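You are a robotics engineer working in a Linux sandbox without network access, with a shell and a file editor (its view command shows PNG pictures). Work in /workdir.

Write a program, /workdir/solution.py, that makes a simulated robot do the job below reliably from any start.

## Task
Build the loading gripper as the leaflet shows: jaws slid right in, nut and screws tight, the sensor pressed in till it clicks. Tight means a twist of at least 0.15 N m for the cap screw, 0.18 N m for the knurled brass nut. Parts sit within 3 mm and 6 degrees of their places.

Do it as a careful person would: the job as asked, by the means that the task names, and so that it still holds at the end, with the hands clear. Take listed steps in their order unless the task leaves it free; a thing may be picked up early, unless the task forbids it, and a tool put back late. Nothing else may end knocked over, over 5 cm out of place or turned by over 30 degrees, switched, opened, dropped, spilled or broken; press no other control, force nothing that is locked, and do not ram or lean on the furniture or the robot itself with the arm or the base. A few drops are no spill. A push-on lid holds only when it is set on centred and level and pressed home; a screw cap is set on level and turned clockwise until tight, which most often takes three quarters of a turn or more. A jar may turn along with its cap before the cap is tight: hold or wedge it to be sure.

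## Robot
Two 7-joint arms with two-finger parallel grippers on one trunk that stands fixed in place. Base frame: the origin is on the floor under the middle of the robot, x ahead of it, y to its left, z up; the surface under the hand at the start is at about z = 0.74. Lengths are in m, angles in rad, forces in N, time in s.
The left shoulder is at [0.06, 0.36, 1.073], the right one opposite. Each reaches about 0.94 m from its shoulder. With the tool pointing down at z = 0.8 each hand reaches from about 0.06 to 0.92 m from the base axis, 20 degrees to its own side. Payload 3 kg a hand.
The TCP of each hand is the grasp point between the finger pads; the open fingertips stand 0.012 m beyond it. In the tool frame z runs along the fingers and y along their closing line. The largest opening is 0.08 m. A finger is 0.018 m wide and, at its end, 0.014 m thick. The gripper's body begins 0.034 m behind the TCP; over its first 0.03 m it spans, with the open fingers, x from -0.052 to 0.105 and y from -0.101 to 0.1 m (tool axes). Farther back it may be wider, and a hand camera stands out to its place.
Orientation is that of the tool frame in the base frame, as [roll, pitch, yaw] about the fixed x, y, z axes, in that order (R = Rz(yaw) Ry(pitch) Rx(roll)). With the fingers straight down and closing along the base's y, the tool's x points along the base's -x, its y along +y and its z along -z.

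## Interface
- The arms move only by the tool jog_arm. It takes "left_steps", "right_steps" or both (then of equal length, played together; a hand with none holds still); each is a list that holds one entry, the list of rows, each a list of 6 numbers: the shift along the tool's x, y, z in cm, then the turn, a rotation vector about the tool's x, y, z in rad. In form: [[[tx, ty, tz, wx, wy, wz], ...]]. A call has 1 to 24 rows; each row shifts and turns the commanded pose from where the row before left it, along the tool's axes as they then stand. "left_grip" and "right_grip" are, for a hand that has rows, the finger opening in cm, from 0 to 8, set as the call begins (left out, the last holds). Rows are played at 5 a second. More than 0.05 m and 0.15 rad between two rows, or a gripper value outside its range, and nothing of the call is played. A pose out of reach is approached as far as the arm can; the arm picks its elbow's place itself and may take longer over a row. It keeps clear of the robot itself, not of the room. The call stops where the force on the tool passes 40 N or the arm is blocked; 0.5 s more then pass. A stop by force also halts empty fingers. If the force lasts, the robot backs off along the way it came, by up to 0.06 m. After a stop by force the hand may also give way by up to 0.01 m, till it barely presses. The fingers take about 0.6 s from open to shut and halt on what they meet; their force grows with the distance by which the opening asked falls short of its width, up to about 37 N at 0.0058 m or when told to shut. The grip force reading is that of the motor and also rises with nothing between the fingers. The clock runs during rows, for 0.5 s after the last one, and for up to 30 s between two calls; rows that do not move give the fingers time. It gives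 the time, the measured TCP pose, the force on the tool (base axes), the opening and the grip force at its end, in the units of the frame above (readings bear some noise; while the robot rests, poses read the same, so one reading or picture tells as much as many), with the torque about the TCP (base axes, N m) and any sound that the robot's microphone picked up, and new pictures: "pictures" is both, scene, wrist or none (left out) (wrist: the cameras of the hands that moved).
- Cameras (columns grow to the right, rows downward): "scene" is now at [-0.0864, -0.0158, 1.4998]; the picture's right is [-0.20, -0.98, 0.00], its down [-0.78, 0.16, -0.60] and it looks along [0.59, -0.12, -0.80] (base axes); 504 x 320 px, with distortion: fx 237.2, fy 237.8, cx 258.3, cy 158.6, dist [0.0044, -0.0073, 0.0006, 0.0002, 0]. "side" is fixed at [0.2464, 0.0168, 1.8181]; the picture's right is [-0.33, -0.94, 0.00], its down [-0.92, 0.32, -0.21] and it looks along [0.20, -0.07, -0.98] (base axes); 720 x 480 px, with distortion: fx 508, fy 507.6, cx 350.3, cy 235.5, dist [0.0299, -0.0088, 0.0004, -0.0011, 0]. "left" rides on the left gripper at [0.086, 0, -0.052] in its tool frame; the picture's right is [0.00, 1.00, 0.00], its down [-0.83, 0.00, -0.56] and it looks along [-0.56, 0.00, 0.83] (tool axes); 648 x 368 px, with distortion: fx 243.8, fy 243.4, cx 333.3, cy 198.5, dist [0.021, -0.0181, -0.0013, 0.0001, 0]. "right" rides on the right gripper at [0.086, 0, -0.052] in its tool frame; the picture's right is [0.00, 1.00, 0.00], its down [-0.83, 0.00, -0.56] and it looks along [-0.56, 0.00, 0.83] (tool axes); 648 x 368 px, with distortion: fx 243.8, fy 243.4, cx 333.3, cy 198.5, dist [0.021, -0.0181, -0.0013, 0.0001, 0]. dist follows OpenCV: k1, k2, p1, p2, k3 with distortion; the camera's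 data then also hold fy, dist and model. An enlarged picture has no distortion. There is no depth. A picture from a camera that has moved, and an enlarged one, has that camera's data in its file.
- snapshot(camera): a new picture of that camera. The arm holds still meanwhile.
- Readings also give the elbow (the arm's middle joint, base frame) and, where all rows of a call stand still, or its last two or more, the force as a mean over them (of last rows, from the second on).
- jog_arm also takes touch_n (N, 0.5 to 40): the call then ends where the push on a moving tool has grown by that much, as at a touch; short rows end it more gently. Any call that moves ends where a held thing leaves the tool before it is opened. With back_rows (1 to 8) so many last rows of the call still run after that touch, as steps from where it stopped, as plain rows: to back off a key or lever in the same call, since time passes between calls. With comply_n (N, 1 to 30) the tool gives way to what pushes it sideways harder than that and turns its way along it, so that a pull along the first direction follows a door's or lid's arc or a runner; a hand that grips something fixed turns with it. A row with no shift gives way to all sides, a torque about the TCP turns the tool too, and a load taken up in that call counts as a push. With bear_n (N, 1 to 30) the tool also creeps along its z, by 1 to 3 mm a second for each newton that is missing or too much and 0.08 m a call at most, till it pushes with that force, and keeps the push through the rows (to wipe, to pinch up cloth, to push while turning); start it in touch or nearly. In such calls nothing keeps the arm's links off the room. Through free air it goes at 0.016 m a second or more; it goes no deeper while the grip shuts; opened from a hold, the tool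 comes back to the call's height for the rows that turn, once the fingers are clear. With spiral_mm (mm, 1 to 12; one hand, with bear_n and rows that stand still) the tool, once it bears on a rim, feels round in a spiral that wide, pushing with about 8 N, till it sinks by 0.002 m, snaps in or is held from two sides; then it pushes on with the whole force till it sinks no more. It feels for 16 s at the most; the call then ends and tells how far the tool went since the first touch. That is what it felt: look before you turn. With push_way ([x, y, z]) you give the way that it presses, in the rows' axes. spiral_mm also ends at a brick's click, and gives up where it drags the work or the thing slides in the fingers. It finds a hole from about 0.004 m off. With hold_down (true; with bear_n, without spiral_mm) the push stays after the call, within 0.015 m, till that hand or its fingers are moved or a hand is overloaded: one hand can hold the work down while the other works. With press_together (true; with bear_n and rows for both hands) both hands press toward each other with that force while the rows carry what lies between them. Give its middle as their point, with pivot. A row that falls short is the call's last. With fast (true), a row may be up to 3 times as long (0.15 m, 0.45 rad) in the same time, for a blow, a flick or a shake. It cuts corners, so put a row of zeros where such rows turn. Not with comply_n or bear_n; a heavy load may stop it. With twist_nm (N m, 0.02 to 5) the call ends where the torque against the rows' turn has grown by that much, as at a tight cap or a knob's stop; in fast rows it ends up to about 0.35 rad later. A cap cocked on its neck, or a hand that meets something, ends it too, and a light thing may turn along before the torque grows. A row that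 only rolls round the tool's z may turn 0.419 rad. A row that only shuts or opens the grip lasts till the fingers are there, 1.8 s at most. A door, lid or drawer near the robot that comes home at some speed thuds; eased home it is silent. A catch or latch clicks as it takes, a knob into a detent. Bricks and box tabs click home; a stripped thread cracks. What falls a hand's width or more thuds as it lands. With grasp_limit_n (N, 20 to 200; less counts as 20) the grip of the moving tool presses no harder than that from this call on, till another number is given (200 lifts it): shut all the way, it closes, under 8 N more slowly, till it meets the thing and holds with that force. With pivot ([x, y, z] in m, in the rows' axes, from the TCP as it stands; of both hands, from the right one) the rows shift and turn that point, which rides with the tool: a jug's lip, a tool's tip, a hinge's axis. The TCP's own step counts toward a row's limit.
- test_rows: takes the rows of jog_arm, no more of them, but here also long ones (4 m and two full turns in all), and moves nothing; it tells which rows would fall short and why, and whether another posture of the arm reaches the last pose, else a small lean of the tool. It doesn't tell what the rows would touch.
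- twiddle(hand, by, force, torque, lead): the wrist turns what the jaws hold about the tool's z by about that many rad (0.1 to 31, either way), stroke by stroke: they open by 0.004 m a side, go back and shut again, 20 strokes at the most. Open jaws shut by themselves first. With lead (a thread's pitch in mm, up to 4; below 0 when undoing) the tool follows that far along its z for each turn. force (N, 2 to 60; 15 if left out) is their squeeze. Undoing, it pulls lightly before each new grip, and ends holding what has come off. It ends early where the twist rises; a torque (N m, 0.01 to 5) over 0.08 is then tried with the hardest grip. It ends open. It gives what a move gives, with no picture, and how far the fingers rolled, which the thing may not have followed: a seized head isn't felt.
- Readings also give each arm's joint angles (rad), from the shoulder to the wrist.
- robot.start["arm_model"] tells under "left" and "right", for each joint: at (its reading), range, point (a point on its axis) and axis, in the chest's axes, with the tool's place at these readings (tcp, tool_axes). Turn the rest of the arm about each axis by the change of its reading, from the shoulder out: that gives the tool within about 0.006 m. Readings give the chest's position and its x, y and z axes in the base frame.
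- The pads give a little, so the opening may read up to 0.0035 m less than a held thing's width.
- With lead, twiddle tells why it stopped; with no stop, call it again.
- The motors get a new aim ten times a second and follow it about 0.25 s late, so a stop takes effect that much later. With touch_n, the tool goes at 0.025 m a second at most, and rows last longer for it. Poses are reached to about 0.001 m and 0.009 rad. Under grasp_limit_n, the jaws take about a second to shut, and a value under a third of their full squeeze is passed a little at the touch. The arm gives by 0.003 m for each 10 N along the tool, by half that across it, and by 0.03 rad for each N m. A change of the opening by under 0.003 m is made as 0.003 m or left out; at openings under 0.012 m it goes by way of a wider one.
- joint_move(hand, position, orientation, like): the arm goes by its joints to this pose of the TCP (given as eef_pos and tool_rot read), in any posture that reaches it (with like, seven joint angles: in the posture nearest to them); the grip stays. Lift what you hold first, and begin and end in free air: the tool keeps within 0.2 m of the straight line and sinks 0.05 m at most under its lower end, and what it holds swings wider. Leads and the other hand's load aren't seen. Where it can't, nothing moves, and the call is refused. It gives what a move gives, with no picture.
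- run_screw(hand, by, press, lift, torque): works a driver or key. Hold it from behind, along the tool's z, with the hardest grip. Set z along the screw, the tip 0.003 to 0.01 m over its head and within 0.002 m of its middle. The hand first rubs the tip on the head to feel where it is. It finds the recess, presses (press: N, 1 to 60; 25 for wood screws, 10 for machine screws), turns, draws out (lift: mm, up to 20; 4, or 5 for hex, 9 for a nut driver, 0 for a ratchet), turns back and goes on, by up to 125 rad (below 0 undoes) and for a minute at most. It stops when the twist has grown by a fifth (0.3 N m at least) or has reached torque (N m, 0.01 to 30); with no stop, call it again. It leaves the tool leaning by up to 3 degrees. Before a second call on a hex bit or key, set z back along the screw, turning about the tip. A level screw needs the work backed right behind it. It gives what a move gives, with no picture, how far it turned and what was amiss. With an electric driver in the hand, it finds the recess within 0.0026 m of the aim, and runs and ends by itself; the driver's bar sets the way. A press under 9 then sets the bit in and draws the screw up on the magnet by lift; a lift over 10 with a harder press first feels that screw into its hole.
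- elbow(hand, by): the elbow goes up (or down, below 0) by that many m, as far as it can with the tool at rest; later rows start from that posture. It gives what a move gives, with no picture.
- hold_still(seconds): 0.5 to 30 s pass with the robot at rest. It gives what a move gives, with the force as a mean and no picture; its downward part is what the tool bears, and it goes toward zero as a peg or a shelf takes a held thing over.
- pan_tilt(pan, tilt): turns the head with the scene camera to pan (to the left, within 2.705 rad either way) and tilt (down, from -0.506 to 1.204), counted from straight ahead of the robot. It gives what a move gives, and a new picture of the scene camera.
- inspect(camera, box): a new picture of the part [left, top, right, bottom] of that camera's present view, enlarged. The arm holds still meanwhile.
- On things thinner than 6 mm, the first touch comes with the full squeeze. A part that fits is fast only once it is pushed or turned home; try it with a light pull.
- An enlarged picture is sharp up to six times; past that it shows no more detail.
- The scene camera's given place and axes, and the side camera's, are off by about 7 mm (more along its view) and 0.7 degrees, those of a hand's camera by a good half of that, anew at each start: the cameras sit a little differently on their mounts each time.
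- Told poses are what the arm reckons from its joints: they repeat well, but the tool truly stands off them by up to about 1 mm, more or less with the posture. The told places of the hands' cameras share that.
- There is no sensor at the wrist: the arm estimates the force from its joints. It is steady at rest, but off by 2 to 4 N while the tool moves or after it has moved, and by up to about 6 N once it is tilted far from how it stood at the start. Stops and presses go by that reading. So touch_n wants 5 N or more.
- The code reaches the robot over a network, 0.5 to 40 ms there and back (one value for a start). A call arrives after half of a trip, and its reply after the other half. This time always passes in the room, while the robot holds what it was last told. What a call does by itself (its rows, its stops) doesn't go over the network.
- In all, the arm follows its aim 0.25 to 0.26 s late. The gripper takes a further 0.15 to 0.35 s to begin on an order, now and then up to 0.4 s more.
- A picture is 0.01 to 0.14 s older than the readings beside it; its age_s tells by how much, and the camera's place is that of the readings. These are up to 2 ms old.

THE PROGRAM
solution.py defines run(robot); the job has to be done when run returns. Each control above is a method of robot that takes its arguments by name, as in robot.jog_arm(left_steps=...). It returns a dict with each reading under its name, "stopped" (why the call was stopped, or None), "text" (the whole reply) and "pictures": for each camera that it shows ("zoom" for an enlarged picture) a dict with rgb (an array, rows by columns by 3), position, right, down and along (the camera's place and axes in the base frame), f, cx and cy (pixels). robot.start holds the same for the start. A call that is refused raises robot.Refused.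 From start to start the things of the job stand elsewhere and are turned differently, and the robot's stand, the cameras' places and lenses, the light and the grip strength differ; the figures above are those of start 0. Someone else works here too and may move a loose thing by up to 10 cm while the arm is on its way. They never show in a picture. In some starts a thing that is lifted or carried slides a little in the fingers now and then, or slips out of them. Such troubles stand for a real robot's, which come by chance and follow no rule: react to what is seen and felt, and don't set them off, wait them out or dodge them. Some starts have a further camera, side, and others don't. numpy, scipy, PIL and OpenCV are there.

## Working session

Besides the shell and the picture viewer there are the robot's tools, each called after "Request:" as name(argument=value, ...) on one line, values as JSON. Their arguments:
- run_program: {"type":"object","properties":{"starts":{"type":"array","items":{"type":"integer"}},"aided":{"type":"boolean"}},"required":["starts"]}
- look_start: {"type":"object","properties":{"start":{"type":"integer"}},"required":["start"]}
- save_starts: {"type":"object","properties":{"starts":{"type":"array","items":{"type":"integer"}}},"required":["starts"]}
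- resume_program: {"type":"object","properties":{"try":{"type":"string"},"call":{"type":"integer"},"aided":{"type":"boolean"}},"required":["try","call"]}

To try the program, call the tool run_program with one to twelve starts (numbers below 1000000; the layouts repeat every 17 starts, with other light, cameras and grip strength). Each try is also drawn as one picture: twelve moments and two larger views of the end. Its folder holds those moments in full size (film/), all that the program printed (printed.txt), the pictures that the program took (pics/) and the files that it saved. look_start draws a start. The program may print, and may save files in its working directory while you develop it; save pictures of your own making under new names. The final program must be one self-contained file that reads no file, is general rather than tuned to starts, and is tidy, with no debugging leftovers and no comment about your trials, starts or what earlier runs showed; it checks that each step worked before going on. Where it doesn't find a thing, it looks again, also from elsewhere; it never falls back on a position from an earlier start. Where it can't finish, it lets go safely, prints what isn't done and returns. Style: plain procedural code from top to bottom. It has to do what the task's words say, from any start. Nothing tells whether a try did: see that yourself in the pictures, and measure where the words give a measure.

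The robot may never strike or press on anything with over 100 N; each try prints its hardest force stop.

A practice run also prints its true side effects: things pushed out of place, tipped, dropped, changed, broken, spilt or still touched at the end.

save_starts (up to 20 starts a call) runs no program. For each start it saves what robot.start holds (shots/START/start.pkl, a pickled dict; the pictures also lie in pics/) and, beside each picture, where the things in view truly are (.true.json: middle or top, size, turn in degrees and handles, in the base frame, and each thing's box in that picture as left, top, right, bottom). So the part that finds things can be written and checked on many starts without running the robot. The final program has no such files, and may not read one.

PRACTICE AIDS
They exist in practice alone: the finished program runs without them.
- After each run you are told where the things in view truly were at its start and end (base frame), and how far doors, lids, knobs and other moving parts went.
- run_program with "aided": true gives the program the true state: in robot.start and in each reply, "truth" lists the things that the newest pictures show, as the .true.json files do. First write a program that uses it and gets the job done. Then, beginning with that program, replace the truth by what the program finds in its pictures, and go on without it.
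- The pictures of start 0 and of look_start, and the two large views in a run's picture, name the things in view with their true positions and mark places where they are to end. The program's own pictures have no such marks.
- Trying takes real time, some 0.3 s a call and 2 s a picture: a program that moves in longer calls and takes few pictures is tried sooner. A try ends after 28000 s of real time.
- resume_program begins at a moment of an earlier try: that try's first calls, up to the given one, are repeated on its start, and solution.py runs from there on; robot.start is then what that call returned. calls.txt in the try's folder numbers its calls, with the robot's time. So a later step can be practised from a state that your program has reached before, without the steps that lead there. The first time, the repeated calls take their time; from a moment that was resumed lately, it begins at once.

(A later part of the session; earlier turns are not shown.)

```bash
cd /workdir; cat src/50_look.py
```

```text
# ---------------------------------------------------------------- looking round

WIDE = (130, 35, 535, 265)
SURVEY = [('left', 0.66, 0.25, 12), ('left', 0.47, 0.25, 22), ('right', 0.47, -0.25, 22), ('right', 0.66, -0.25, 12),
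          ('right', 0.6, 0.0, 18)]
SECOND_SURVEY = [('left', 0.42, 0.05, 24), ('left', 0.7, 0.1, 25), ('left', 0.56, 0.42, 22), ('right', 0.72, -0.1, 25),
                 ('right', 0.56, -0.42, 22), ('right', 0.38, -0.15, 20)]


def things_of(*kinds, at=None):
    return [thing for thing in state['things'] if thing['kind'] in kinds and at in (None, thing['at'])]


def pose_of(kind):
    return things_of(kind)[0]['pose']


def forget(thing):
    """Notes a thing as lost, with all that stands in it."""
    inside = [other for other in state['things'] if other['at'] == thing['kind']]
    kinds = ['stand with key'] if thing['kind'] == 'stand' and inside else [one['kind'] for one in [thing] + inside]
    state['things'] = [other for other in state['things'] if other is not thing and other['at'] != thing['kind']]
    state['lost'] += [{'kind': kind, 'near': middle_of(thing)} for kind in kinds]
    if 'score' in thing:
        state['doubted'].append(middle_of(thing))


def missing():
    return [kind for kind in KINDS if any(lost['kind'] == kind for lost in state['lost'])]


def screens(view, *without):
    """All that may hide something in this picture, but for the given things."""
    if 'fingers' not in view:
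        view['fingers'] = hand_solid(view)
    return [view['fingers']] + [(SHAPES[thing['kind']], where(thing, view)) for thing in state['things']
                                if not any(thing is one for one in without)]


def where(thing, view):
    """The thing's pose; if the picture's hand holds it, as it was when the picture was taken."""
    held = state['held'].get(view['hand'])
    return view['tool'] @ held[1] if held and held[0] is thing else thing['pose']


def overview(stations):
    views = []
    for hand, x, y, pitch in stations:
        try:
            poses = np.array([shift(x - back, y, state['table'] + 0.37) @ turn(Y * (pitch * DEG - 2.4 * back)) @ DOWN
                              for back in np.arange(0, 0.17, 0.04)])
            travel(hand, poses[np.argmax(postures(hand, poses)[1] > 0.05)])
            views.append(photograph(hand, WIDE))
        except Trouble as trouble:
            print(f'One view is left out: {trouble}.')
            state['aim'] = {hand: tool(hand) for hand in HANDS}
    return views


def calibrate(hand, chuck):
    """Looks at the body from several sides and finds from that how the camera sits on the hand."""
    shape, views = SHAPES['chuck'], []
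    facing = np.arctan2(chuck['pose'][1, 3] - 0.36 * SIDE[hand], chuck['pose'][0, 3])
    for yaw, tilt, back, up in ((-75, 0, 0, 0.14), (20, 30, 0.04, 0.2), (30, 0, 0, 0.12), (115, 0, 0, 0.14), (160, -18, 0.05, 0.15)):
        pose = shift(*chuck['pose'][:3, 3]) @ turn(Z * facing) @ shift(-back, 0, up) @ turn(-Z * SIDE[hand] * yaw * DEG) \
            @ turn(Y * tilt * DEG) @ DOWN
        if postures(hand, pose[None])[1][0] > 0.05:
            travel(hand, pose)
            view = zoom_on(hand, apply(chuck['pose'], shape['corners'][shape['corners'][:, 2] > -1 * MM]), 2 * MM)
            others = screens(view, chuck)
            seen = fit_pose(view, shape, chuck['pose'], [6 * MM] * 3 + [0.015] * 3, others, 9 * MM)[0]
            seen, share = fit_pose(view, shape, seen, [3 * MM] * 3 + [0.01] * 3, others, 2 * MM)
            if share > 0.4:
                views.append((view, inv(view['camera']) @ seen @ shift(z=15 * MM)))
    if len(views) < 3:
        raise Trouble(f'the {hand} hand sees too little of the body')
    mount, body = state['mount'][hand], placed(chuck['pose'], [*chuck['pose'][:2, 3], state['table'] + CHUCK_FLOOR])

    def misses(x):
        return np.concatenate([gap(body @ nudge(x[:6]) @ shift(z=15 * MM), view['tool'] @ mount @ nudge(x[6:]) @ seen)
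                               / ([0.2 * MM] * 3 + [0.002] * 3) for view, seen in views]
                              + [x / [20 * MM, 20 * MM, 0.7 * MM, 0.004, 0.004, 0.05, 4 * MM, 4 * MM, 4 * MM, 0.01, 0.01, 0.01]])
    x = least_squares(misses, np.zeros(12), loss='soft_l1', x_scale=1e-3).x
    x = least_squares(misses, x, loss='cauchy', f_scale=2, x_scale=1e-3).x
    note('calibrate', hand, x / MM, misses(x)[:-12].reshape(-1, 6).std(0), len(views))
    state['mount'][hand], chuck['pose'] = mount @ nudge(x[6:]), body @ nudge(x[:6])
    return [view for view, _ in views]


def adopt(finds):
    """Takes the best of these finds for things, as long as one of their kind is lost."""
    for find in finds:  # a closer look has not borne out earlier finds at these places
        find['score'] -= 0.1 * sum(np.linalg.norm(middle_of(find) - place) < 0.04 for place in state['doubted'])
    for find in sorted(finds, key=lambda find: -find['score']):
        near = np.linalg.norm((middle_of(find) - pose_of('chuck')[:3, 3])[:2]) < 0.62
        apart = all(overlap(find, thing) < 0.15 or find['at'] == thing['kind'] for thing in state['things'] if thing['at'] != 'hand')
        if near and apart and find['score'] > 0.45 and find['kind'] in missing():
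            note('found', find['kind'], middle_of(find), round(heading(find['pose']) / DEG), round(find['score'], 2))
            state['lost'].pop([lost['kind'] for lost in state['lost']].index(find['kind']))
            state['things'].append(find)
            if find['kind'] == 'stand with key':
                find['kind'], state['key at first'] = 'stand', raised(find['pose'], KEY_SEAT * MM)
                state['things'].append({'kind': 'key', 'pose': state['key at first'], 'at': 'stand'})


def take_stock(views, any_face=False):
    """Finds the things that are missing, the bigger and plainer kinds first."""
    for kinds in (['rack', 'stand with key', 'key', 'finger'], ['buffer', 'sensor', 'ring', 'nut', 'star', 'stand'], ['jaw'], ['screw']):
        kinds, finds = [kind for kind in kinds if kind in missing()], []
        for view in views if kinds else ():
            finds += [find for find in search(view, kinds, screens(view), any_face) if find['kind'] in kinds]
            for rack in things_of('rack') if {'sensor', 'screw'} & set(kinds) else ():
                finds += [find for find in search_rack(view, rack['pose'], screens(view)) if find['kind'] in kinds]
        adopt(finds)


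def stations_round(point):
    """Places from which to see what lies round this point."""
    x, y = np.clip(point[:2], (0.36, -0.55), (0.78, 0.55))
    near, far = HANDS if y > 0 else HANDS[::-1]
    return [(near, x, y, 20), (far if abs(y) < 0.2 else near, x - 0.05, y - 0.12 * SIDE[near], 20), (near, x - 0.08, y + 0.1 * SIDE[near], 10)]


def look_closer(hand, thing):
    """Makes sure in an enlarged picture on which of its faces a thing lies."""
    view = zoom_on(hand, middle_of(thing)[None], 1.8 * SHAPES[thing['kind']]['radius'])
    score, pose = match(view, thing['kind'], project(view, middle_of(thing)), FACES[thing['kind']], screens(view, thing))
    if score > 0.45:
        note('closer', thing['kind'], gap(thing['pose'], pose) / MM, round(score, 2))
        show(view, SHAPES[thing['kind']], pose)
        thing['pose'] = pose


def look_again(thoroughly):
    """Looks for the lost things where they last were and, if asked, everywhere else."""
    stations = [station for lost in state['lost'] if lost['near'] is not None for station in stations_round(lost['near'])]
    for lost in state['lost']:
        lost['near'] = None
    for station in stations + (SECOND_SURVEY + SURVEY) * thoroughly:
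        if state['lost']:
            views, known = overview([station]), len(state['things'])
            take_stock(views, any_face=True)
            keep(f'look{state["calls"]}', views)
            for thing in state['things'][known:]:
                if thing['at'] == 'table' and len(FACES[thing['kind']]) > 1:
                    look_closer(station[0], thing)


def survey():
    """Finds the body, calibrates the cameras on it, and finds everything else."""
    views, finds = [], []
    for stations in (SURVEY, SECOND_SURVEY):
        if not finds:
            views += overview(stations)
            finds = [find for view in views for find in search(view, ['chuck'], [])]
    if not finds:
        raise Trouble('the body is nowhere to be seen')
    chuck = dict(max(finds, key=lambda find: find['score']), at='fixed')
    leaflet = {'kind': 'leaflet', 'pose': find_leaflet(views, chuck['pose']), 'at': 'fixed'}
    state['things'] = [chuck, leaflet]
    close = calibrate('right', chuck) + calibrate('left', chuck)
    for view in views + close:
        view['camera'] = view['tool'] @ state['mount'][view['hand']]
    holder = find_holder(views[-1:] + close, chuck['pose'])
    state['things'] += [{'kind': kind, 'pose': holder, 'at': 'fixed'} for kind in ('holder', 'plate')]
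    state['lost'] = [lost for lost in state['lost'] if lost['kind'] != 'chuck']
    keep('survey', (views, close))
    take_stock(views)
    take_stock(views, any_face=True)
    look_again(thoroughly=True)
```

```bash
cd /workdir; cat src/10_geometry.py src/20_shapes.py src/25_parts.py
```

```text
import cv2
import numpy as np
from scipy.optimize import least_squares
from scipy.spatial import ConvexHull, cKDTree
from scipy.spatial.transform import Rotation

MM = 0.001
DEG = np.pi / 180
X, Y, Z = np.eye(3)


# ---------------------------------------------------------------- poses (4 x 4 matrices)

def shift(x=0.0, y=0.0, z=0.0):
    pose = np.eye(4)
    pose[:3, 3] = x, y, z
    return pose


def turn(rotvec):
    pose = np.eye(4)
    pose[:3, :3] = cv2.Rodrigues(np.array(rotvec, float))[0]
    return pose


def nudge(six):
    """Pose made of a shift and a rotation vector."""
    return shift(*six[:3]) @ turn(six[3:])


def inv(pose):
    out = np.eye(4)
    out[:3, :3] = pose[:3, :3].T
    out[:3, 3] = -pose[:3, :3].T @ pose[:3, 3]
    return out


def rotvec(pose):
    return Rotation.from_matrix(pose[:3, :3]).as_rotvec()


def squared(pose):
    """The pose without the rounding errors in its axes."""
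    return nudge(np.r_[pose[:3, 3], rotvec(pose)])


def gap(a, b):
    """Shift and rotation vector that lead from a to b, in a's axes."""
    step = inv(a) @ b
    return np.r_[step[:3, 3], rotvec(step)]


def apply(pose, points):
    return np.asarray(points) @ pose[:3, :3].T + pose[:3, 3]


def unit(v):
    return v / (np.linalg.norm(v, axis=-1, keepdims=True) + 1e-12)


def heading(pose):
    return np.arctan2(pose[1, 0], pose[0, 0])


def wrap(angle, period=2 * np.pi):
    return (angle + period / 2) % period - period / 2


def placed(pose, point):
    """The same orientation at another place."""
    out = pose.copy()
    out[:3, 3] = point
    return out


def raised(pose, height):
    return shift(z=height) @ pose


def lean(a, b):
    """The angle between the z axes of two poses."""
    return np.arccos(np.clip(a[:3, 2] @ b[:3, 2], -1, 1))


def levelled(pose, like):
    """The pose at the height and with the lean of the other."""
    return squared(placed(turn(Z * heading(pose @ inv(like))) @ like, [*pose[:2, 3], like[2, 3]]))


# ---------------------------------------------------------------- shapes of the things (given in mm)
# A shape holds sample points on its sharp edges, rows for the outlines of its round faces,
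# convex solids with their colours, and a filling of points inside them.

def new_shape(step=1.0):
    return {'step': step, 'edges': [], 'rounds': [], 'solids': []}


def add_line(shape, a, b):
    a, b = np.array(a, float), np.array(b, float)
    n = max(1, int(np.linalg.norm(b - a) / shape['step']))
    for s in (np.arange(n) + 0.5) / n:
        shape['edges'].append(np.r_[(a + s * (b - a)) * MM, unit(b - a)])


def add_path(shape, points, closed=True):
    points = list(points)
    for a, b in zip(points, points[1:] + points[:1] if closed else points[1:]):
        add_line(shape, a, b)


def add_circle(shape, r, z, x=0.0, y=0.0, step=None):
    n = max(16, int(2 * np.pi * r / (step or shape['step'])))
    for a in np.arange(n) * 2 * np.pi / n:
        c, s = np.cos(a), np.sin(a)
        shape['edges'].append(np.array([(x + r * c) * MM, (y + r * s) * MM, z * MM, -s, c, 0]))


def add_solid(shape, points, colour):
    points = np.array(points, float) * MM
    hull = ConvexHull(points)
    planes = np.unique(np.round(hull.equations, 6), axis=0)
    shape['solids'].append({'points': points[hull.vertices], 'planes': planes, 'colour': colour})


def add_box(shape, xs, ys, zs, colour):
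    add_solid(shape, [(x, y, z) for x in xs for y in ys for z in zs], colour)


def add_prism(shape, low, high, colour):
    """Convex prism between two outlines, with all its edges."""
    add_path(shape, low)
    add_path(shape, high)
    for a, b in zip(low, high):
        add_line(shape, a, b)
    add_solid(shape, list(low) + list(high), colour)


def add_cone(shape, a, b, r0, r1):
    """The outline of a round face between two points on its axis."""
    a, b = np.array(a, float), np.array(b, float)
    length = np.linalg.norm(b - a)
    n = int(length / shape['step'])
    for s in (np.arange(n) + 0.5) / max(n, 1):
        shape['rounds'].append(np.r_[(a + s * (b - a)) * MM, unit(b - a), (r0 + s * (r1 - r0)) * MM, (r0 - r1) / length])


def add_round(shape, profile, colour, x=0.0, y=0.0, rims=None):
    """Convex turned piece from (radius, height) pairs, bottom first; rims picks its sharp circles."""
    for i in range(len(profile)) if rims is None else rims:
        add_circle(shape, *profile[i], x, y)
    for (r0, z0), (r1, z1) in zip(profile, profile[1:]):
        add_cone(shape, (x, y, z0), (x, y, z1), r0, r1)
    around = np.arange(20) * np.pi / 10
    add_solid(shape, [(x + r * np.cos(a), y + r * np.sin(a), z) for r, z in profile for a in around], colour)


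def level(outline, z):
    return [(x, y, z) for x, y in outline]


def spun(outline, angle):
    c, s = np.cos(angle), np.sin(angle)
    return [(c * x - s * y, s * x + c * y) for x, y in outline]


def finish(shape):
    shape['edges'] = np.array(shape['edges']).reshape(-1, 6)
    shape['rounds'] = np.array(shape['rounds']).reshape(-1, 8)
    shape['corners'] = np.vstack([solid['points'] for solid in shape['solids']])
    shape['middle'] = (shape['corners'].min(0) + shape['corners'].max(0)) / 2
    shape['radius'] = np.linalg.norm(shape['corners'] - shape['middle'], axis=1).max()
    cloud = np.random.default_rng(0).uniform(shape['corners'].min(0), shape['corners'].max(0), (3000, 3))
    colours = np.full(len(cloud), '', object)
    for solid in shape['solids']:
        colours[(cloud @ solid['planes'][:, :3].T + solid['planes'][:, 3]).max(1) < 0] = solid['colour']
    shape['cloud'] = cloud[colours != ''][:400]
    cloud, colours = shape['cloud'][:60], colours[colours != ''][:60]
    shape['filling'] = {colour: cloud[colours == colour] for colour in sorted(set(colours), key=list(colours).count)[::-1]}
    return shape


CHUCK_FLOOR = 56.3 * MM
HOLDER_OUT = 101.5 * MM


def chuck_shape():
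    """The round body; z = 0 is the floor of its slots, x runs out along one of them."""
    shape = new_shape(2.0)
    add_round(shape, [(76, -8.4), (76, -1.6), (75.2, -0.8)], 'slate', rims=[0, 1])
    add_round(shape, [(64, -56), (64, -8.8)], 'slate', rims=[])
    add_round(shape, [(7, -0.8), (7, 48.7), (6, 49.7)], 'steel', rims=[1])
    add_round(shape, [(4, 49.7), (4, 61.3), (3, 62.3)], 'steel', rims=[2])
    for k in range(3):
        for half, inner, z0, z1 in ((13.7, 20.5, -0.8, 6.25), (9.6, 17.3, 6.25, 13.3)):
            a = np.arcsin(half / 63.9)
            arc = [(63.9 * np.cos(t), 63.9 * np.sin(t)) for t in np.linspace(a, 120 * DEG - a, 25)]
            outline = spun([(inner, half)] + arc + spun([(inner, -half)], 120 * DEG), k * 120 * DEG)
            add_solid(shape, level(outline[::2], z0) + level(outline[::2], z1)
                      + level([outline[1], outline[-2]], z0) + level([outline[1], outline[-2]], z1), 'slate')
            add_path(shape, level(outline, z0))
            if z0 > 0:
                add_path(shape, level(outline, z1))
            for corner in outline[:2] + outline[-2:]:
                add_line(shape, corner + (z0,), corner + (z1,))
    return finish(shape)


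def holder_shape():
    """The sensor's socket; x points away from the body."""
    shape = new_shape()
    add_round(shape, [(11, 0), (11, 56.9), (10.2, 57.7)], 'slate', rims=[1])
    add_circle(shape, 7.6, 57.7)
    add_circle(shape, 6.3, 56.4)
    return finish(shape)


def plate_shape():
    """The base plate with the socket's arm, in the socket's axes."""
    shape = new_shape(3.0)
    outline = [(x - 101.5, y) for x, y in spun([(69, 69), (-69, 69), (-69, -69), (69, -69)], -120 * DEG)]
    add_prism(shape, level(outline, 0), level(outline, 10), 'slate')
    add_box(shape, (-40, 0), (-7, 7), (0, 17), 'slate')
    return finish(shape)


def sleeve_shape(radius, height, colour):
    shape = new_shape()
    add_round(shape, [(radius - 1.2, 0), (radius, 1.2), (radius, height - 1.2), (radius - 1.2, height)], colour)
    for z, into in ((0, 1.2), (height, -1.2)):
        add_circle(shape, 8.55, z)
        add_circle(shape, 7.35, z + into)
    shape['solids'] = []
    for k in range(10):
        add_solid(shape, [(r * np.cos(a), r * np.sin(a), z) for a in (2 * k + np.array([-0.3, 1, 2.3])) * 18 * DEG
                          for r, z in ((7.9, 1.2), (9.1, 0), (radius - 1.2, 0), (radius, 1.2), (radius, height - 1.2),
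                                       (radius - 1.2, height), (9.1, height), (7.9, height - 1.2))
                          if r > 10 or abs(a - (2 * k + 1) * 18 * DEG) > 0.1], colour)
    return finish(shape)


def nut_shape():
    shape = new_shape()
    add_round(shape, [(12.5, 0), (13.3, 1), (13.3, 11), (12.5, 12)], 'brass', rims=[0, 3])
    add_circle(shape, 4.85, 0)
    add_circle(shape, 4.85, 12)
    return finish(shape)


def star_shape():
    shape = new_shape()
    add_round(shape, [(11.5, 0), (12, 0.45), (12, 12.45), (11.4, 13.05)], 'steel', rims=[1, 2, 3])
    for radius, z in ((7.35, 0.45), (7.35, 12.55), (7.8, 13.05)):
        add_circle(shape, radius, z)
    for k in range(3):
        outline = spun([(9, 5.5), (43.7, 4.3), (45.7, 0), (43.7, -4.3), (9, -5.5)], k * 120 * DEG)
        add_prism(shape, level(outline, 0.45), level(outline, 3.95), 'steel')
    return finish(shape)


def jaw_shape():
    """x runs from the nose to the end with the pin."""
    shape = new_shape()
    for half, nose, z0, z1 in ((12.8, 11.3, 0, 6.1), (9.05, 7, 6.1, 27)):
        outline = [(26, half), (-22, half), (-26, nose), (-26, -nose), (-22, -half), (26, -half)]
        add_prism(shape, level(outline, z0), level(outline, z1), 'steel')
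    add_circle(shape, 4, 27, x=6, step=0.5)
    add_round(shape, [(3, 27), (3, 32.7), (1.7, 34)], 'steel', x=19)
    return finish(shape)


def finger_shape():
    """The origin lies under the screw hole, x runs from the upright to the pin hole."""
    shape = new_shape()
    outline = [(20, 0), (20, 9.5), (-16.9, 9.5), (-16.9, 39.6), (-20.9, 50), (-26, 50), (-26, 0)]
    for y in (-11, 11):
        add_path(shape, [(x, y, z) for x, z in outline])
    for x, z in outline:
        add_line(shape, (x, -11, z), (x, 11, z))
    add_box(shape, (-26, 20), (-11, 11), (0, 9.5), 'red')
    add_solid(shape, [(x, y, z) for x, z in outline[3:] + [(-16.9, 0)] for y in (-11, 11)], 'red')
    pad = [(-26, 9.1), (-27.4, 9.1), (-27.4, -9.1), (-26, -9.1)]
    add_prism(shape, level(pad, 34.3), level(pad, 49.3), 'steel')
    for z in (0, 9.5):
        add_circle(shape, 4.45, z, step=0.6)
        add_circle(shape, 3.3, z, x=13, step=0.6)
    return finish(shape)


def screw_shape():
    shape = new_shape(0.5)
    add_round(shape, [(2.7, 0), (3.9, 1.3), (3.9, 17)], 'black', rims=[0])
    add_round(shape, [(6.5, 17), (6.5, 25)], 'black')
    return finish(shape)


def sensor_shape():
    shape = new_shape(0.7)
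    add_round(shape, [(4.6, 0), (6, 1.4), (6, 20)], 'steel', rims=[0, 1])
    add_round(shape, [(9, 20), (9.5, 20.5), (9.5, 24.5), (9, 25)], 'steel')
    add_round(shape, [(8, 25), (8, 44), (6, 46)], 'green')
    return finish(shape)


RACK_TOP = 28
SCREW_HOLES = (-65, -25, 15)
SENSOR_HOLE = 62


def rack_shape():
    shape = new_shape(2.0)
    outline = [(85, 20), (-85, 20), (-85, -20), (85, -20)]
    add_prism(shape, level(outline, 0), level(outline, RACK_TOP), 'wood')
    for x in SCREW_HOLES:
        add_circle(shape, 4.26, RACK_TOP, x=x, step=0.6)
    add_circle(shape, 6.5, RACK_TOP, x=SENSOR_HOLE, step=0.6)
    return finish(shape)


KEY_SEAT = 6


def add_key(shape, tip):
    outline = [(3.4 * np.sin(a), 3.4 * np.cos(a)) for a in np.arange(6) * 60 * DEG]
    add_prism(shape, level(outline, tip), level(outline, tip + 85.6), 'black')
    cores = np.array([(x, y, tip + z) for x in (-31.2, 31.2) for y in (-4.3, 4.3) for z in (90.2, 100.6)])
    for i, a in enumerate(cores):
        for b in cores[:i]:
            if np.sum(a != b) == 1:
                add_cone(shape, a, b, 4.6, 4.6)
    ball = 4.6 * unit(np.array([(x, y, z) for x in (-1, 0, 1) for y in (-1, 0, 1) for z in (-1, 0, 1)], float))
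    add_solid(shape, (cores[:, None] + ball).reshape(-1, 3), 'orange')


def key_shape():
    """The hex key; the origin is its tip, x runs along its handle."""
    shape = new_shape(0.8)
    add_key(shape, 0)
    return finish(shape)


def stand_shape(with_key):
    shape = new_shape(1.5)
    outline = [(24.8, 24.8), (-24.8, 24.8), (-24.8, -24.8), (24.8, -24.8)]
    add_prism(shape, level(outline, 0), level(outline, 40), 'steel')
    add_circle(shape, 4.26, 40, step=0.6)
    if with_key:
        add_key(shape, KEY_SEAT)
    return finish(shape)


def leaflet_shape():
    """The origin is the middle of its lower edge, x points behind it."""
    shape = new_shape(5.0)
    add_solid(shape, [(x, y, z) for x, z in ((0, 0), (134, 266), (193, 0)) for y in (-210, 210)], 'paper')
    add_path(shape, [(134, -210, 266), (0, -210, 0), (0, 210, 0), (134, 210, 266)], closed=False)
    return finish(shape)


SHAPES = {'chuck': chuck_shape(), 'holder': holder_shape(), 'plate': plate_shape(), 'rack': rack_shape(),
          'key': key_shape(), 'stand': stand_shape(False), 'stand with key': stand_shape(True),
          'leaflet': leaflet_shape(), 'ring': sleeve_shape(16, 24, 'bronze'),
          'buffer': sleeve_shape(13, 14, 'blue'), 'nut': nut_shape(), 'star': star_shape(), 'jaw': jaw_shape(),
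          'finger': finger_shape(), 'screw': screw_shape(), 'sensor': sensor_shape()}
```

```bash
cd /workdir; cat src/30_fit.py src/35_find.py
```

```text
# ---------------------------------------------------------------- fitting a shape to a picture

def project(view, points):
    local = apply(inv(view['camera']), points)
    return local[..., :2] / np.maximum(local[..., 2:], 1e-3) * view['f'] + view['centre']


def sight(view, pixels, height):
    """Where the rays through these pixels meet the level plane at this height."""
    pixels = np.asarray(pixels, float)
    rays = np.concatenate([(pixels - view['centre']) / view['f'], np.ones(pixels.shape[:-1] + (1,))], -1)
    rays = rays @ view['camera'][:3, :3].T
    eye = view['camera'][:3, 3]
    return eye + rays * (height - eye[2]) / np.minimum(rays[..., 2:], -1e-3)


def hidden(points, eye, shape, grow):
    """Which points the shape, grown by that much, hides from the eye (all in the shape's axes)."""
    out = np.zeros(len(points), bool)
    rays = eye - points
    aside = np.linalg.norm(np.cross(shape['middle'] - points, unit(rays)), axis=1)
    near = np.flatnonzero(aside < shape['radius'] + abs(grow))
    for solid in shape['solids'] if len(near) else ():
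        normals, offsets = solid['planes'][:, :3], solid['planes'][:, 3] - grow
        outside = points[near] @ normals.T + offsets
        slope = rays[near] @ normals.T
        cross = -outside / np.where(np.abs(slope) < 1e-12, 1e-12, slope)
        enter = np.where(slope < 0, cross, 0).max(1)
        leave = np.where(slope >= 0, cross, 1).min(1)
        out[near[np.maximum(enter, 0) < np.minimum(leave, 1)]] = True
    return out


def seen_edges(view, shape, pose, others=(), thin=None):
    """Points and tangents, in the shape's axes, of the edges and outlines that this view shows."""
    eye = apply(inv(pose), view['camera'][:3, 3])
    edges = [shape['edges']]
    centre, axis, radius, taper = np.split(shape['rounds'], [3, 6, 7], axis=1)
    height = np.sum((eye - centre) * axis, axis=1, keepdims=True)
    facing = eye - centre - height * axis
    cosine = (radius - taper * height) / (np.linalg.norm(facing, axis=1, keepdims=True) + 1e-9)
    for side in (-1, 1):
        out = cosine * unit(facing) + side * np.sqrt(np.maximum(1 - cosine ** 2, 0)) * np.cross(axis, unit(facing))
        edges.append(np.c_[centre + radius * out, unit(axis - taper * out)][np.abs(cosine[:, 0]) < 0.97])
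    edges = np.vstack(edges)
    edges = edges[::max(1, len(edges) // (2 * thin))] if thin else edges
    world = apply(pose, edges[:, :3])
    pixels = project(view, world)
    keep = (pixels > 4).all(1) & (pixels < np.array(view['rgb'].shape[1::-1]) - 5).all(1)
    keep &= np.abs(np.sum(unit(eye - edges[:, :3]) * edges[:, 3:], axis=1)) < 0.97
    keep[keep] = ~hidden(edges[keep, :3], eye, shape, -0.12 * MM)
    for other, at in others:
        back = inv(at)
        keep[keep] = ~hidden(apply(back, world[keep]), apply(back, view['camera'][:3, 3]), other, 0.4 * MM)
    return edges[keep, :3], edges[keep, 3:]


def find_edges(view, pose, points, tangents, reach):
    """For each edge point its pixel, its normal, and the offsets and strengths of the picture's edges near it."""
    pixels = project(view, apply(pose, points))
    along = unit(project(view, apply(pose, points + 1e-4 * tangents)) - pixels)
    normals = along[:, ::-1] * [1, -1]
    steps = np.arange(-int(reach) - 2, int(reach) + 3)
    profile = 0
    for side in (-1.5, 0, 1.5):
        at = ((pixels + side * along)[:, None] + steps[:, None] * normals[:, None]).astype(np.float32)
        profile = profile + cv2.remap(view['smooth'], at, None, cv2.INTER_LINEAR, borderMode=cv2.BORDER_REPLICATE) / 3
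    slope = np.linalg.norm(profile[:, 2:] - profile[:, :-2], axis=2) / 2
    left, middle, right = slope[:, :-2], slope[:, 1:-1], slope[:, 2:]
    peaks = np.where((middle > left) & (middle >= right) & (middle > view['noise']), middle, 0)
    offsets = steps[2:-2] + 0.5 * (left - right) / np.minimum(left - 2 * middle + right, -1e-6)
    best = np.argsort(-peaks, axis=1)[:, :4]
    return pixels, normals, np.take_along_axis(offsets, best, 1), np.take_along_axis(peaks, best, 1) / view['noise']


def choose_edges(misses, strengths, spread):
    """Picks a picture edge for each point: its miss in pixels and a weight."""
    weights = np.minimum(strengths / 4, 1) * (1 + 0.15 * np.log(np.maximum(strengths, 1)))
    weights = weights * np.exp(-0.5 * np.minimum((misses / spread) ** 2, 60))
    pick = weights.argmax(1)[:, None]
    return np.take_along_axis(misses, pick, 1)[:, 0], np.take_along_axis(weights, pick, 1)[:, 0]


def fit_pose(view, shape, pose, sigmas, others=(), reach=3 * MM, axes=None):
    """Moves the pose till the shape's edges lie on the picture's.

    sigmas say how far it may shift and turn along the given axes (its own if left out).
    Returns the pose and the share of the shape's edges that were found."""
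    axes = squared(pose if axes is None else axes)
    held, change, sigmas = squared(inv(axes) @ pose), np.zeros(6), np.array(sigmas, float)
    scale = view['f'] / np.linalg.norm(view['camera'][:3, 3] - apply(pose, shape['middle']))
    width, share = max(reach * scale, 3.0), 0.0
    while True:
        points, tangents = seen_edges(view, shape, pose, others)
        if len(points) < 12:
            return pose, 0.0
        pixels, normals, offsets, strengths = find_edges(view, pose, points, tangents, width)
        last = width <= 3.0
        for spread in (1.3, 1.0, 1.0) if last else np.geomspace(width / 1.5, max(width / 4, 1.3), 4):
            now = np.sum((project(view, apply(pose, points)) - pixels) * normals, axis=1)
            misses, weights = choose_edges(offsets - now[:, None], strengths, spread)
            slopes = np.array([np.sum((project(view, apply(axes @ nudge(change + d) @ held, points)) - pixels) * normals,
                                      axis=1) - now for d in np.eye(6) * 1e-5]).T / 1e-5 * sigmas
            trust = weights / (4 * spread ** 2)
            change += sigmas * np.linalg.solve(slopes.T @ (slopes * trust[:, None]) + np.eye(6),
                                               slopes.T @ (misses * trust) - change / sigmas)
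            pose = axes @ nudge(change) @ held
            share = np.mean((np.abs(misses) < 1.5) & (weights > 0.1))
        if last:
            return pose, share
        width = max(width / 2.2, 3.0)


def make_view(picture):
    camera = np.eye(4)
    camera[:3] = np.c_[picture['right'], picture['down'], picture['along'], picture['position']]
    smooth = cv2.GaussianBlur(np.float32(255 * (picture['rgb'] / 255) ** 0.8), (0, 0), 0.8)
    grain = np.median(np.linalg.norm(smooth[:, 2:] - smooth[:, :-2], axis=2)) / 2
    return {'rgb': picture['rgb'], 'smooth': smooth, 'noise': max(1.0, 1.6 * grain),
            'camera': squared(camera), 'f': picture['f'], 'centre': np.array([picture['cx'], picture['cy']])}


# ---------------------------------------------------------------- finding things in a picture

# Hue (degrees) and strength of each colour, counted from the table's wood, and its lightness.
COLOURS = {'table': (0, 360, 0, 0.07, -1.0, 9), 'red': (-18, 60, 0.25, 9, -9, 9), 'orange': (-55, -25, 0.38, 9, -9, 9),
           'bronze': (-140, -30, 0.14, 9, -9, 9), 'brass': (-140, -62, 0.12, 9, -9, 9), 'wood': (-55, 30, 0.06, 0.35, -9, 9),
           'green': (165, 205, 0.3, 9, -9, 9), 'blue': (105, 145, 0.62, 9, -9, 9), 'slate': (105, 140, 0.34, 0.62, -9, 9),
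           'steel': (100, 140, 0.13, 0.38, -0.9, 9), 'paper': (95, 145, 0.12, 0.36, -0.1, 9), 'black': (0, 360, 0, 0.45, -9, -0.75)}
WARMTHS = np.arange(0.24, 0.8, 0.02)
# For each kind of thing: how many there are, the colour that gives it away, and the turn that leaves it the same.
KINDS = {'chuck': (1, 'slate', 120), 'rack': (1, 'wood', 360), 'stand with key': (1, 'orange', 180), 'key': (0, 'orange', 360),
         'finger': (3, 'red', 360), 'buffer': (1, 'blue', 0), 'sensor': (1, 'green', 0), 'ring': (1, 'bronze', 0),
         'nut': (1, 'bronze', 0), 'star': (1, 'steel', 120), 'stand': (0, 'steel', 90), 'jaw': (3, 'steel', 360),
         'screw': (3, 'black', 0)}
# The faces on which each kind can lie, as directions in its own axes; the usual one comes first.
FACES = {'chuck': [-Z], 'rack': [-Z], 'stand with key': [-Z], 'stand': [-Z], 'key': [(0, 1, -0.061)],
         'finger': [-Z, Y, -Y, -X, (0.7, 0, 0.71)], 'buffer': [-Z, X], 'ring': [-Z, X], 'nut': [-Z, X], 'star': [-Z, Z],
         'jaw': [-Z, (0, 1, 0.18), (0, -1, 0.18), X, (-0.15, 0, 1)],
         'sensor': [(1, 0, 0.077), (1, 0, -0.183), Z], 'screw': [(1, 0, -0.166), Z]}


def resting(kind, face):
    """The thing's pose when it lies on that face with its middle over the origin."""
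    face, shape = unit(np.array(face, float)), SHAPES[kind]
    axis = np.cross(face, -Z)
    pose = turn((unit(axis) if axis.any() else X) * np.arccos(-face[2]))
    middle = apply(pose, shape['middle'])
    return shift(-middle[0], -middle[1], -apply(pose, shape['corners'])[:, 2].min()) @ pose


def colour_masks(view):
    """Which pixels have each of the colours, taking the warmest broad tone in the picture for the table's."""
    if 'masks' not in view:
        logs = np.log(cv2.GaussianBlur(np.float32(view['rgb']), (0, 0), 0.9) + 6)
        tones = np.dstack([logs[..., 0] - logs[..., 1], logs[..., 2] - logs[..., 1], logs[..., 1]])
        bare = tones[~silhouette(view, solids_of(state['things'])) & (tones[..., 2] > 3.8)][::7]
        warmth = bare[:, 0] - bare[:, 1]
        counts = np.array([np.sum(np.abs(warmth - w) < 0.04) for w in WARMTHS])
        broad = (counts > 0.012 * logs[..., 0].size) & (counts >= np.maximum(np.roll(counts, 1), np.roll(counts, -1)))
        if broad.any():
            state['wood'][view['hand']] = np.median(bare[np.abs(warmth - WARMTHS[broad][-1]) < 0.06], 0)
        red, blue, light = np.float32(tones - state['wood'].get(view['hand'], [0.17, -0.26, 4.8])).transpose(2, 0, 1)
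        strength, hue = cv2.cartToPolar(red.copy(), blue.copy(), angleInDegrees=True)
        view['masks'] = {name: ((hue - h0) % 360 <= h1 - h0) & (s0 <= strength) & (strength < s1) & (l0 < light) & (light < l1)
                         for name, (h0, h1, s0, s1, l0, l1) in COLOURS.items()}
        for metal in ('bronze', 'brass', 'steel'):
            view['masks'][metal] |= view['rgb'][..., 1] > 245  # glare
    return view['masks']


def solids_of(things):
    return [(SHAPES[thing['kind']], thing['pose']) for thing in things]


def scale_at(view, point):
    """Pixels to a metre."""
    return view['f'] / np.linalg.norm(view['camera'][:3, 3] - point)


def look_up(image, pixels, outside=0):
    u, v = np.moveaxis(np.rint(pixels).astype(int), -1, 0)
    inside = (u >= 0) & (v >= 0) & (u < image.shape[1]) & (v < image.shape[0])
    return np.where(inside, image[np.where(inside, v, 0), np.where(inside, u, 0)], outside)


def silhouette(view, things, grow=0.0):
    mask = np.zeros(view['rgb'].shape[:2], np.uint8)
    for shape, pose in things:
        for solid in shape['solids']:
            outline = cv2.convexHull(np.int32(np.clip(project(view, apply(pose, solid['points'])), -9000, 9000)))
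            cv2.fillConvexPoly(mask, outline, 1)
            cv2.polylines(mask, [outline], True, 1, 1 + int(2 * grow * scale_at(view, pose[:3, 3])))
    return mask > 0


def colour_share(view, shape, pose, also=(), moves=np.zeros((1, 3))):
    """The share of the shape that has its right colours, for each of these shifts."""
    masks, total = colour_masks(view), 0
    for colour, points in shape['filling'].items():
        pixels = project(view, apply(pose, points) + moves[:, None])
        total = total + np.any([look_up(masks[name], pixels) for name in (colour, *also)], axis=0).sum(1)
    return total / sum(len(points) for points in shape['filling'].values())


def edge_share(view, shape, pose, others=(), slack=0.25 * MM):
    """How well the picture's edges lie on the shape's, from 0 to 1."""
    points, tangents = seen_edges(view, shape, pose, others)
    if len(points) < 12:
        return 0.0
    spread = max(0.9, slack * scale_at(view, pose[:3, 3]))
    offsets, strengths = find_edges(view, pose, points, tangents, 2 * spread + 1)[2:]
    return np.mean((np.minimum(strengths / 3, 1) * np.exp(-0.5 * (offsets / spread) ** 2)).max(1))


def shown_share(view, shape, pose, others=()):
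    """The share of the shape that is in the picture and not behind or inside the others."""
    points = apply(pose, np.vstack(list(shape['filling'].values())))
    pixels = project(view, points)
    shown = (pixels > 3).all(1) & (pixels < np.array(view['rgb'].shape[1::-1]) - 4).all(1)
    for other, at in others:
        shown[shown] = ~hidden(apply(inv(at), points[shown]), apply(inv(at), view['camera'][:3, 3]), other, 0.5 * MM)
    return shown.mean()


def likeness(view, shape, pose, others=()):
    """How well the shape at that pose accounts for the picture, from 0 to 1."""
    masks, shown = colour_masks(view), shown_share(view, shape, pose, others)
    rim = silhouette(view, [(shape, pose)], 4 * MM) & ~silhouette(view, [(shape, pose), *others], 2 * MM)
    spill = np.sum(masks[next(iter(shape['filling']))] & rim) / max(rim.sum(), 1)
    colours = min(1, colour_share(view, shape, pose)[0] / 0.7 / max(shown, 0.5))
    return edge_share(view, shape, pose, others) * np.sqrt(colours) * np.clip(1.15 - spill, 0, 1) * min(1, 0.1 + shown)


def evidence(view, shape, pose, others):
    """By how many patches of the picture the shape's edges are borne out, less those that belie them."""
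    points, tangents = seen_edges(view, shape, pose, others)
    if len(points) < 12:
        return 0.0
    size = max(3.0, 1.5 * MM * scale_at(view, pose[:3, 3]))
    pixels, _, offsets, strengths = find_edges(view, pose, points, tangents, size)
    found = (np.minimum(strengths / 3, 1) * np.exp(-0.5 * (3 * offsets / size) ** 2)).max(1)
    patches = np.unique(pixels // size, axis=0, return_inverse=True)[1].ravel()
    return np.sum(np.bincount(patches, found - 0.5) / np.bincount(patches))


def overlap(a, b):
    """The share of thing a that lies inside thing b."""
    points = apply(inv(b['pose']) @ a['pose'], np.vstack(list(SHAPES[a['kind']]['filling'].values())))
    return np.mean(np.any([(points @ solid['planes'][:, :3].T + solid['planes'][:, 3]).max(1) < 1 * MM
                           for solid in SHAPES[b['kind']]['solids']], axis=0))


def middle_of(thing):
    return apply(thing['pose'], SHAPES[thing['kind']]['middle'])


def edge_maps(view, blur):
    """The strength of the picture's edges across each of eight directions, spread by that many pixels."""
    blur = int(round(blur))
    if ('edges', blur) not in view:
        dx, dy = (cv2.Sobel(view['smooth'], cv2.CV_32F, *order) / 8 for order in ((1, 0), (0, 1)))
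        xx, xy, yy = (dx * dx).sum(2), (dx * dy).sum(2), (dy * dy).sum(2)
        strength = np.clip(np.sqrt(xx + yy) / view['noise'] / 6 - 0.2, 0, 1)
        double = np.arctan2(2 * xy, xx - yy)
        maps = [strength * np.maximum(np.cos(double - k * np.pi / 4), 0) ** 2 for k in range(8)]
        view['edges', blur] = np.stack([cv2.blur(cv2.dilate(np.float32(m), np.ones((blur, blur))), (3, 3)) for m in maps])
    return view['edges', blur]


def scan(view, shape, pose, reach, plane=(X, Y), others=(), coloured=True):
    """Slides the shape in a plane, up to reach (m), over the picture's edges. Returns the best score and pose."""
    step = max(1.5 * MM if coloured else 0.7 * MM, reach / 14)
    line = np.arange(-int(reach / step), int(reach / step) + 1) * step
    moves = np.stack(np.meshgrid(line, line), -1).reshape(-1, 2) @ np.array(plane)
    colours = colour_share(view, shape, pose, moves=moves) if coloured else np.zeros(len(moves))
    moves, colours = moves[colours >= 0.5 * colours.max()], colours[colours >= 0.5 * colours.max()]
    points, tangents = seen_edges(view, shape, pose, others, thin=100)
    if len(points) < 12:
        return 0.0, pose
    along = project(view, apply(pose, points + 1e-4 * tangents)) - project(view, apply(pose, points))
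    ways = np.rint(np.arctan2(-along[:, 0], along[:, 1]) * 8 / np.pi).astype(int) % 8
    maps = edge_maps(view, max(step * scale_at(view, apply(pose, shape['middle'])), 2))
    pixels = np.rint(project(view, apply(pose, points) + moves[:, None])).astype(int)
    u, v = np.moveaxis(np.clip(pixels, 0, [maps.shape[2] - 1, maps.shape[1] - 1]), -1, 0)
    scores = maps[ways, v, u].mean(1) + 0.4 * colours
    return scores.max(), shift(*moves[scores.argmax()]) @ pose


def best_of(tried, count):
    """The poses of the best few of these (score, pose) pairs that differ from each other."""
    picked, top = [], max(score for score, _ in tried)
    for score, pose in sorted(tried, key=lambda pair: -pair[0]):
        if len(picked) < count and score > 0.8 * top and all(np.linalg.norm(gap(pose, p) * [100, 100, 100, 1, 1, 1]) > 0.4 for p in picked):
            picked.append(pose)
    return picked


def unspun(kind, pose, like):
    """The pose of a round thing, turned about its axis to be nearest the other."""
    twist = inv(pose) @ like
    return pose if KINDS.get(kind, (0, 0, 1))[2] else pose @ turn(Z * np.arctan2(twist[1, 0] - twist[0, 1], twist[0, 0] + twist[1, 1]))


def settle(view, shape, pose, others=(), reach=3 * MM):
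    """Fits a thing that lies on a level face."""
    axes = shift(*apply(pose, shape['middle']))
    return fit_pose(view, shape, pose, [8 * MM, 8 * MM, 0.4 * MM, 0.003, 0.003, 0.3], others, reach, axes)[0]


def match(view, kind, pixel, faces, others=()):
    """The likeness and pose of the thing of this kind that best explains the picture round that pixel."""
    shape, poses = SHAPES[kind], []
    for face in faces:
        rest, tried = resting(kind, face), []
        point = sight(view, pixel, state['table'] + apply(rest, shape['filling'].get(KINDS[kind][1], shape['corners']))[:, 2].mean())
        period = KINDS[kind][2] if abs(rest[2, 2]) > 0.999 else 360
        for yaw in np.arange(0, max(period, 1), min(15, 0.4 / shape['radius'])):
            tried.append(scan(view, shape, shift(*point[:2], state['table']) @ turn(Z * yaw * DEG) @ rest, 0.8 * shape['radius']))
        poses += [settle(view, shape, settle(view, shape, pose, others, 4 * MM), others, 2 * MM) for pose in best_of(tried, 4)]
    scores = [likeness(view, shape, pose, others) for pose in poses]
    # A face with few edges fits almost anything, so of the likely poses the one that explains the most wins.
    return max((pair for pair in zip(scores, poses) if pair[0] >= 0.75 * max(scores)),
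               key=lambda pair: evidence(view, shape, pair[1], others), default=(0.0, None))


def spots(view, colour, radius, known):
    """Middles of the patches of that colour that lie on the table and aren't known things, the thickest first."""
    masks = colour_masks(view)
    ground = masks['table'] | masks['wood']
    scale = scale_at(view, sight(view, np.array(ground.shape[::-1]) / 2, state['table']))
    broad = cv2.distanceTransform(np.uint8(~ground), cv2.DIST_L2, 3) > (radius + 25 * MM) * scale
    clear = cv2.distanceTransform(np.uint8(~broad), cv2.DIST_L2, 3) > (radius + 27 * MM) * scale
    mask = np.uint8(masks[colour] & clear & ~silhouette(view, known, 3 * MM))
    depth = cv2.distanceTransform(cv2.morphologyEx(mask, cv2.MORPH_CLOSE, np.ones((3, 3))), cv2.DIST_L2, 3)
    ring = np.c_[np.cos(np.arange(24) * np.pi / 12), np.sin(np.arange(24) * np.pi / 12)]
    for _ in range(40):
        thickness, pixel = cv2.minMaxLoc(depth)[1::2]
        scale = scale_at(view, sight(view, pixel, state['table']))
        if thickness < max(1.4, 0.07 * radius * scale):
            return
        around = np.concatenate([pixel + ring * (radius + more) * scale for more in (6 * MM, 14 * MM)])
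        if look_up(ground, around, 0.4).mean() > 0.3 and not silhouette(view, known, 2 * MM)[pixel[::-1]]:
            yield np.array(pixel, float)
        cv2.circle(depth, pixel, int(max(0.9 * radius * scale, 2 * thickness)), 0, -1)


def search(view, kinds, known, any_face=False):
    """The things of these kinds that the picture shows, apart from the known ones."""
    found, known = [], list(known)
    for colour in dict.fromkeys(KINDS[kind][1] for kind in KINDS if kind in kinds):
        rivals = [kind for kind in missing() if KINDS[kind][1] == colour]
        for pixel in spots(view, colour, max(SHAPES[kind]['radius'] for kind in rivals), known):
            tries = [(*match(view, kind, pixel, FACES[kind][:None if any_face else 1], known), kind) for kind in rivals]
            score, pose, kind = max(tries, key=lambda one: one[0])
            if score > 0.45:
                found.append({'kind': kind, 'pose': pose, 'score': score, 'at': 'table'})
                known.append((SHAPES[kind], pose))
    return found


def rack_seats(kind, rack):
    """The poses of a screw or the sensor standing in the rack."""
    holes, depth = {'screw': (SCREW_HOLES, 17), 'sensor': ((SENSOR_HOLE,), 20)}[kind]
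    return [rack @ shift(x * MM, 0, (RACK_TOP - depth) * MM) for x in holes]


def search_rack(view, rack, known):
    """The screws and the sensor that stand in the rack."""
    found = []
    for kind in ('screw', 'sensor'):
        shape = SHAPES[kind]
        for seat in rack_seats(kind, rack):
            pose = fit_pose(view, shape, seat, [0.5 * MM] * 3 + [0.01, 0.01, 0.001], known, 1.5 * MM)[0]
            masks, top = colour_masks(view), project(view, apply(pose, shape['corners'][shape['corners'][:, 2] > 0.02]))
            top = (4 * top + top.mean(0)) / 5
            score = edge_share(view, shape, pose, known) * (1 - look_up(masks['wood'] | masks['table'], top, 1).mean()) ** 0.5
            if score > 0.4:
                found.append({'kind': kind, 'pose': pose, 'score': score + 0.15, 'at': 'rack'})
    return found


def find_holder(views, chuck):
    """The pose of the sensor's socket, which stands on the plate beside the body."""
    def score(pose):
        return sum(edge_share(view, SHAPES[kind], pose, [(SHAPES['chuck'], chuck)], 2.5 * MM)
                   + colour_share(view, SHAPES[kind], pose, ('slate', 'black', 'steel'))[0]
                   for view in views for kind in ('holder', 'plate'))
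    foot = shift(*chuck[:2, 3], chuck[2, 3] - CHUCK_FLOOR)
    return max((foot @ turn(Z * yaw * DEG) @ shift(HOLDER_OUT) for yaw in range(0, 360, 2)), key=score)


def find_leaflet(views, chuck):
    """The pose of the leaflet, which stands somewhere behind the body."""
    across = np.linspace(-0.2, 0.2, 9)
    card = np.array([(0.5 * z, y, z) for y in across for z in (0.005, 0.02, 0.1)])
    beside = np.array([(-0.012, y, 0) for y in across] + [(0.5 * z, y, z) for y in (-0.223, 0.223) for z in (0.005, 0.04, 0.08)])
    best = (0, None)
    places = np.stack(np.meshgrid(np.arange(0.09, 0.4, 0.008), np.arange(-0.3, 0.3, 0.012), [0]), -1).reshape(-1, 1, 3)
    places = places + [chuck[0, 3], chuck[1, 3], state['table']]
    for yaw in np.arange(-30, 31, 3) * DEG:
        score = 0
        for view in views:
            on, off = (project(view, apply(turn(Z * yaw), points) + places) for points in (card, beside))
            masks = colour_masks(view)
            score = score + (look_up(masks['paper'], on).mean(1) - look_up(masks['table'], on).mean(1)
                             + look_up(masks['table'], off).mean(1) - look_up(masks['paper'], off).mean(1)) \
                * np.minimum(1, 3 * look_up(masks['paper'], on).mean(1))
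        best = max(best, (score.max(), shift(*places[score.argmax(), 0]) @ turn(Z * yaw)), key=lambda pair: pair[0])
    return best[1]
```

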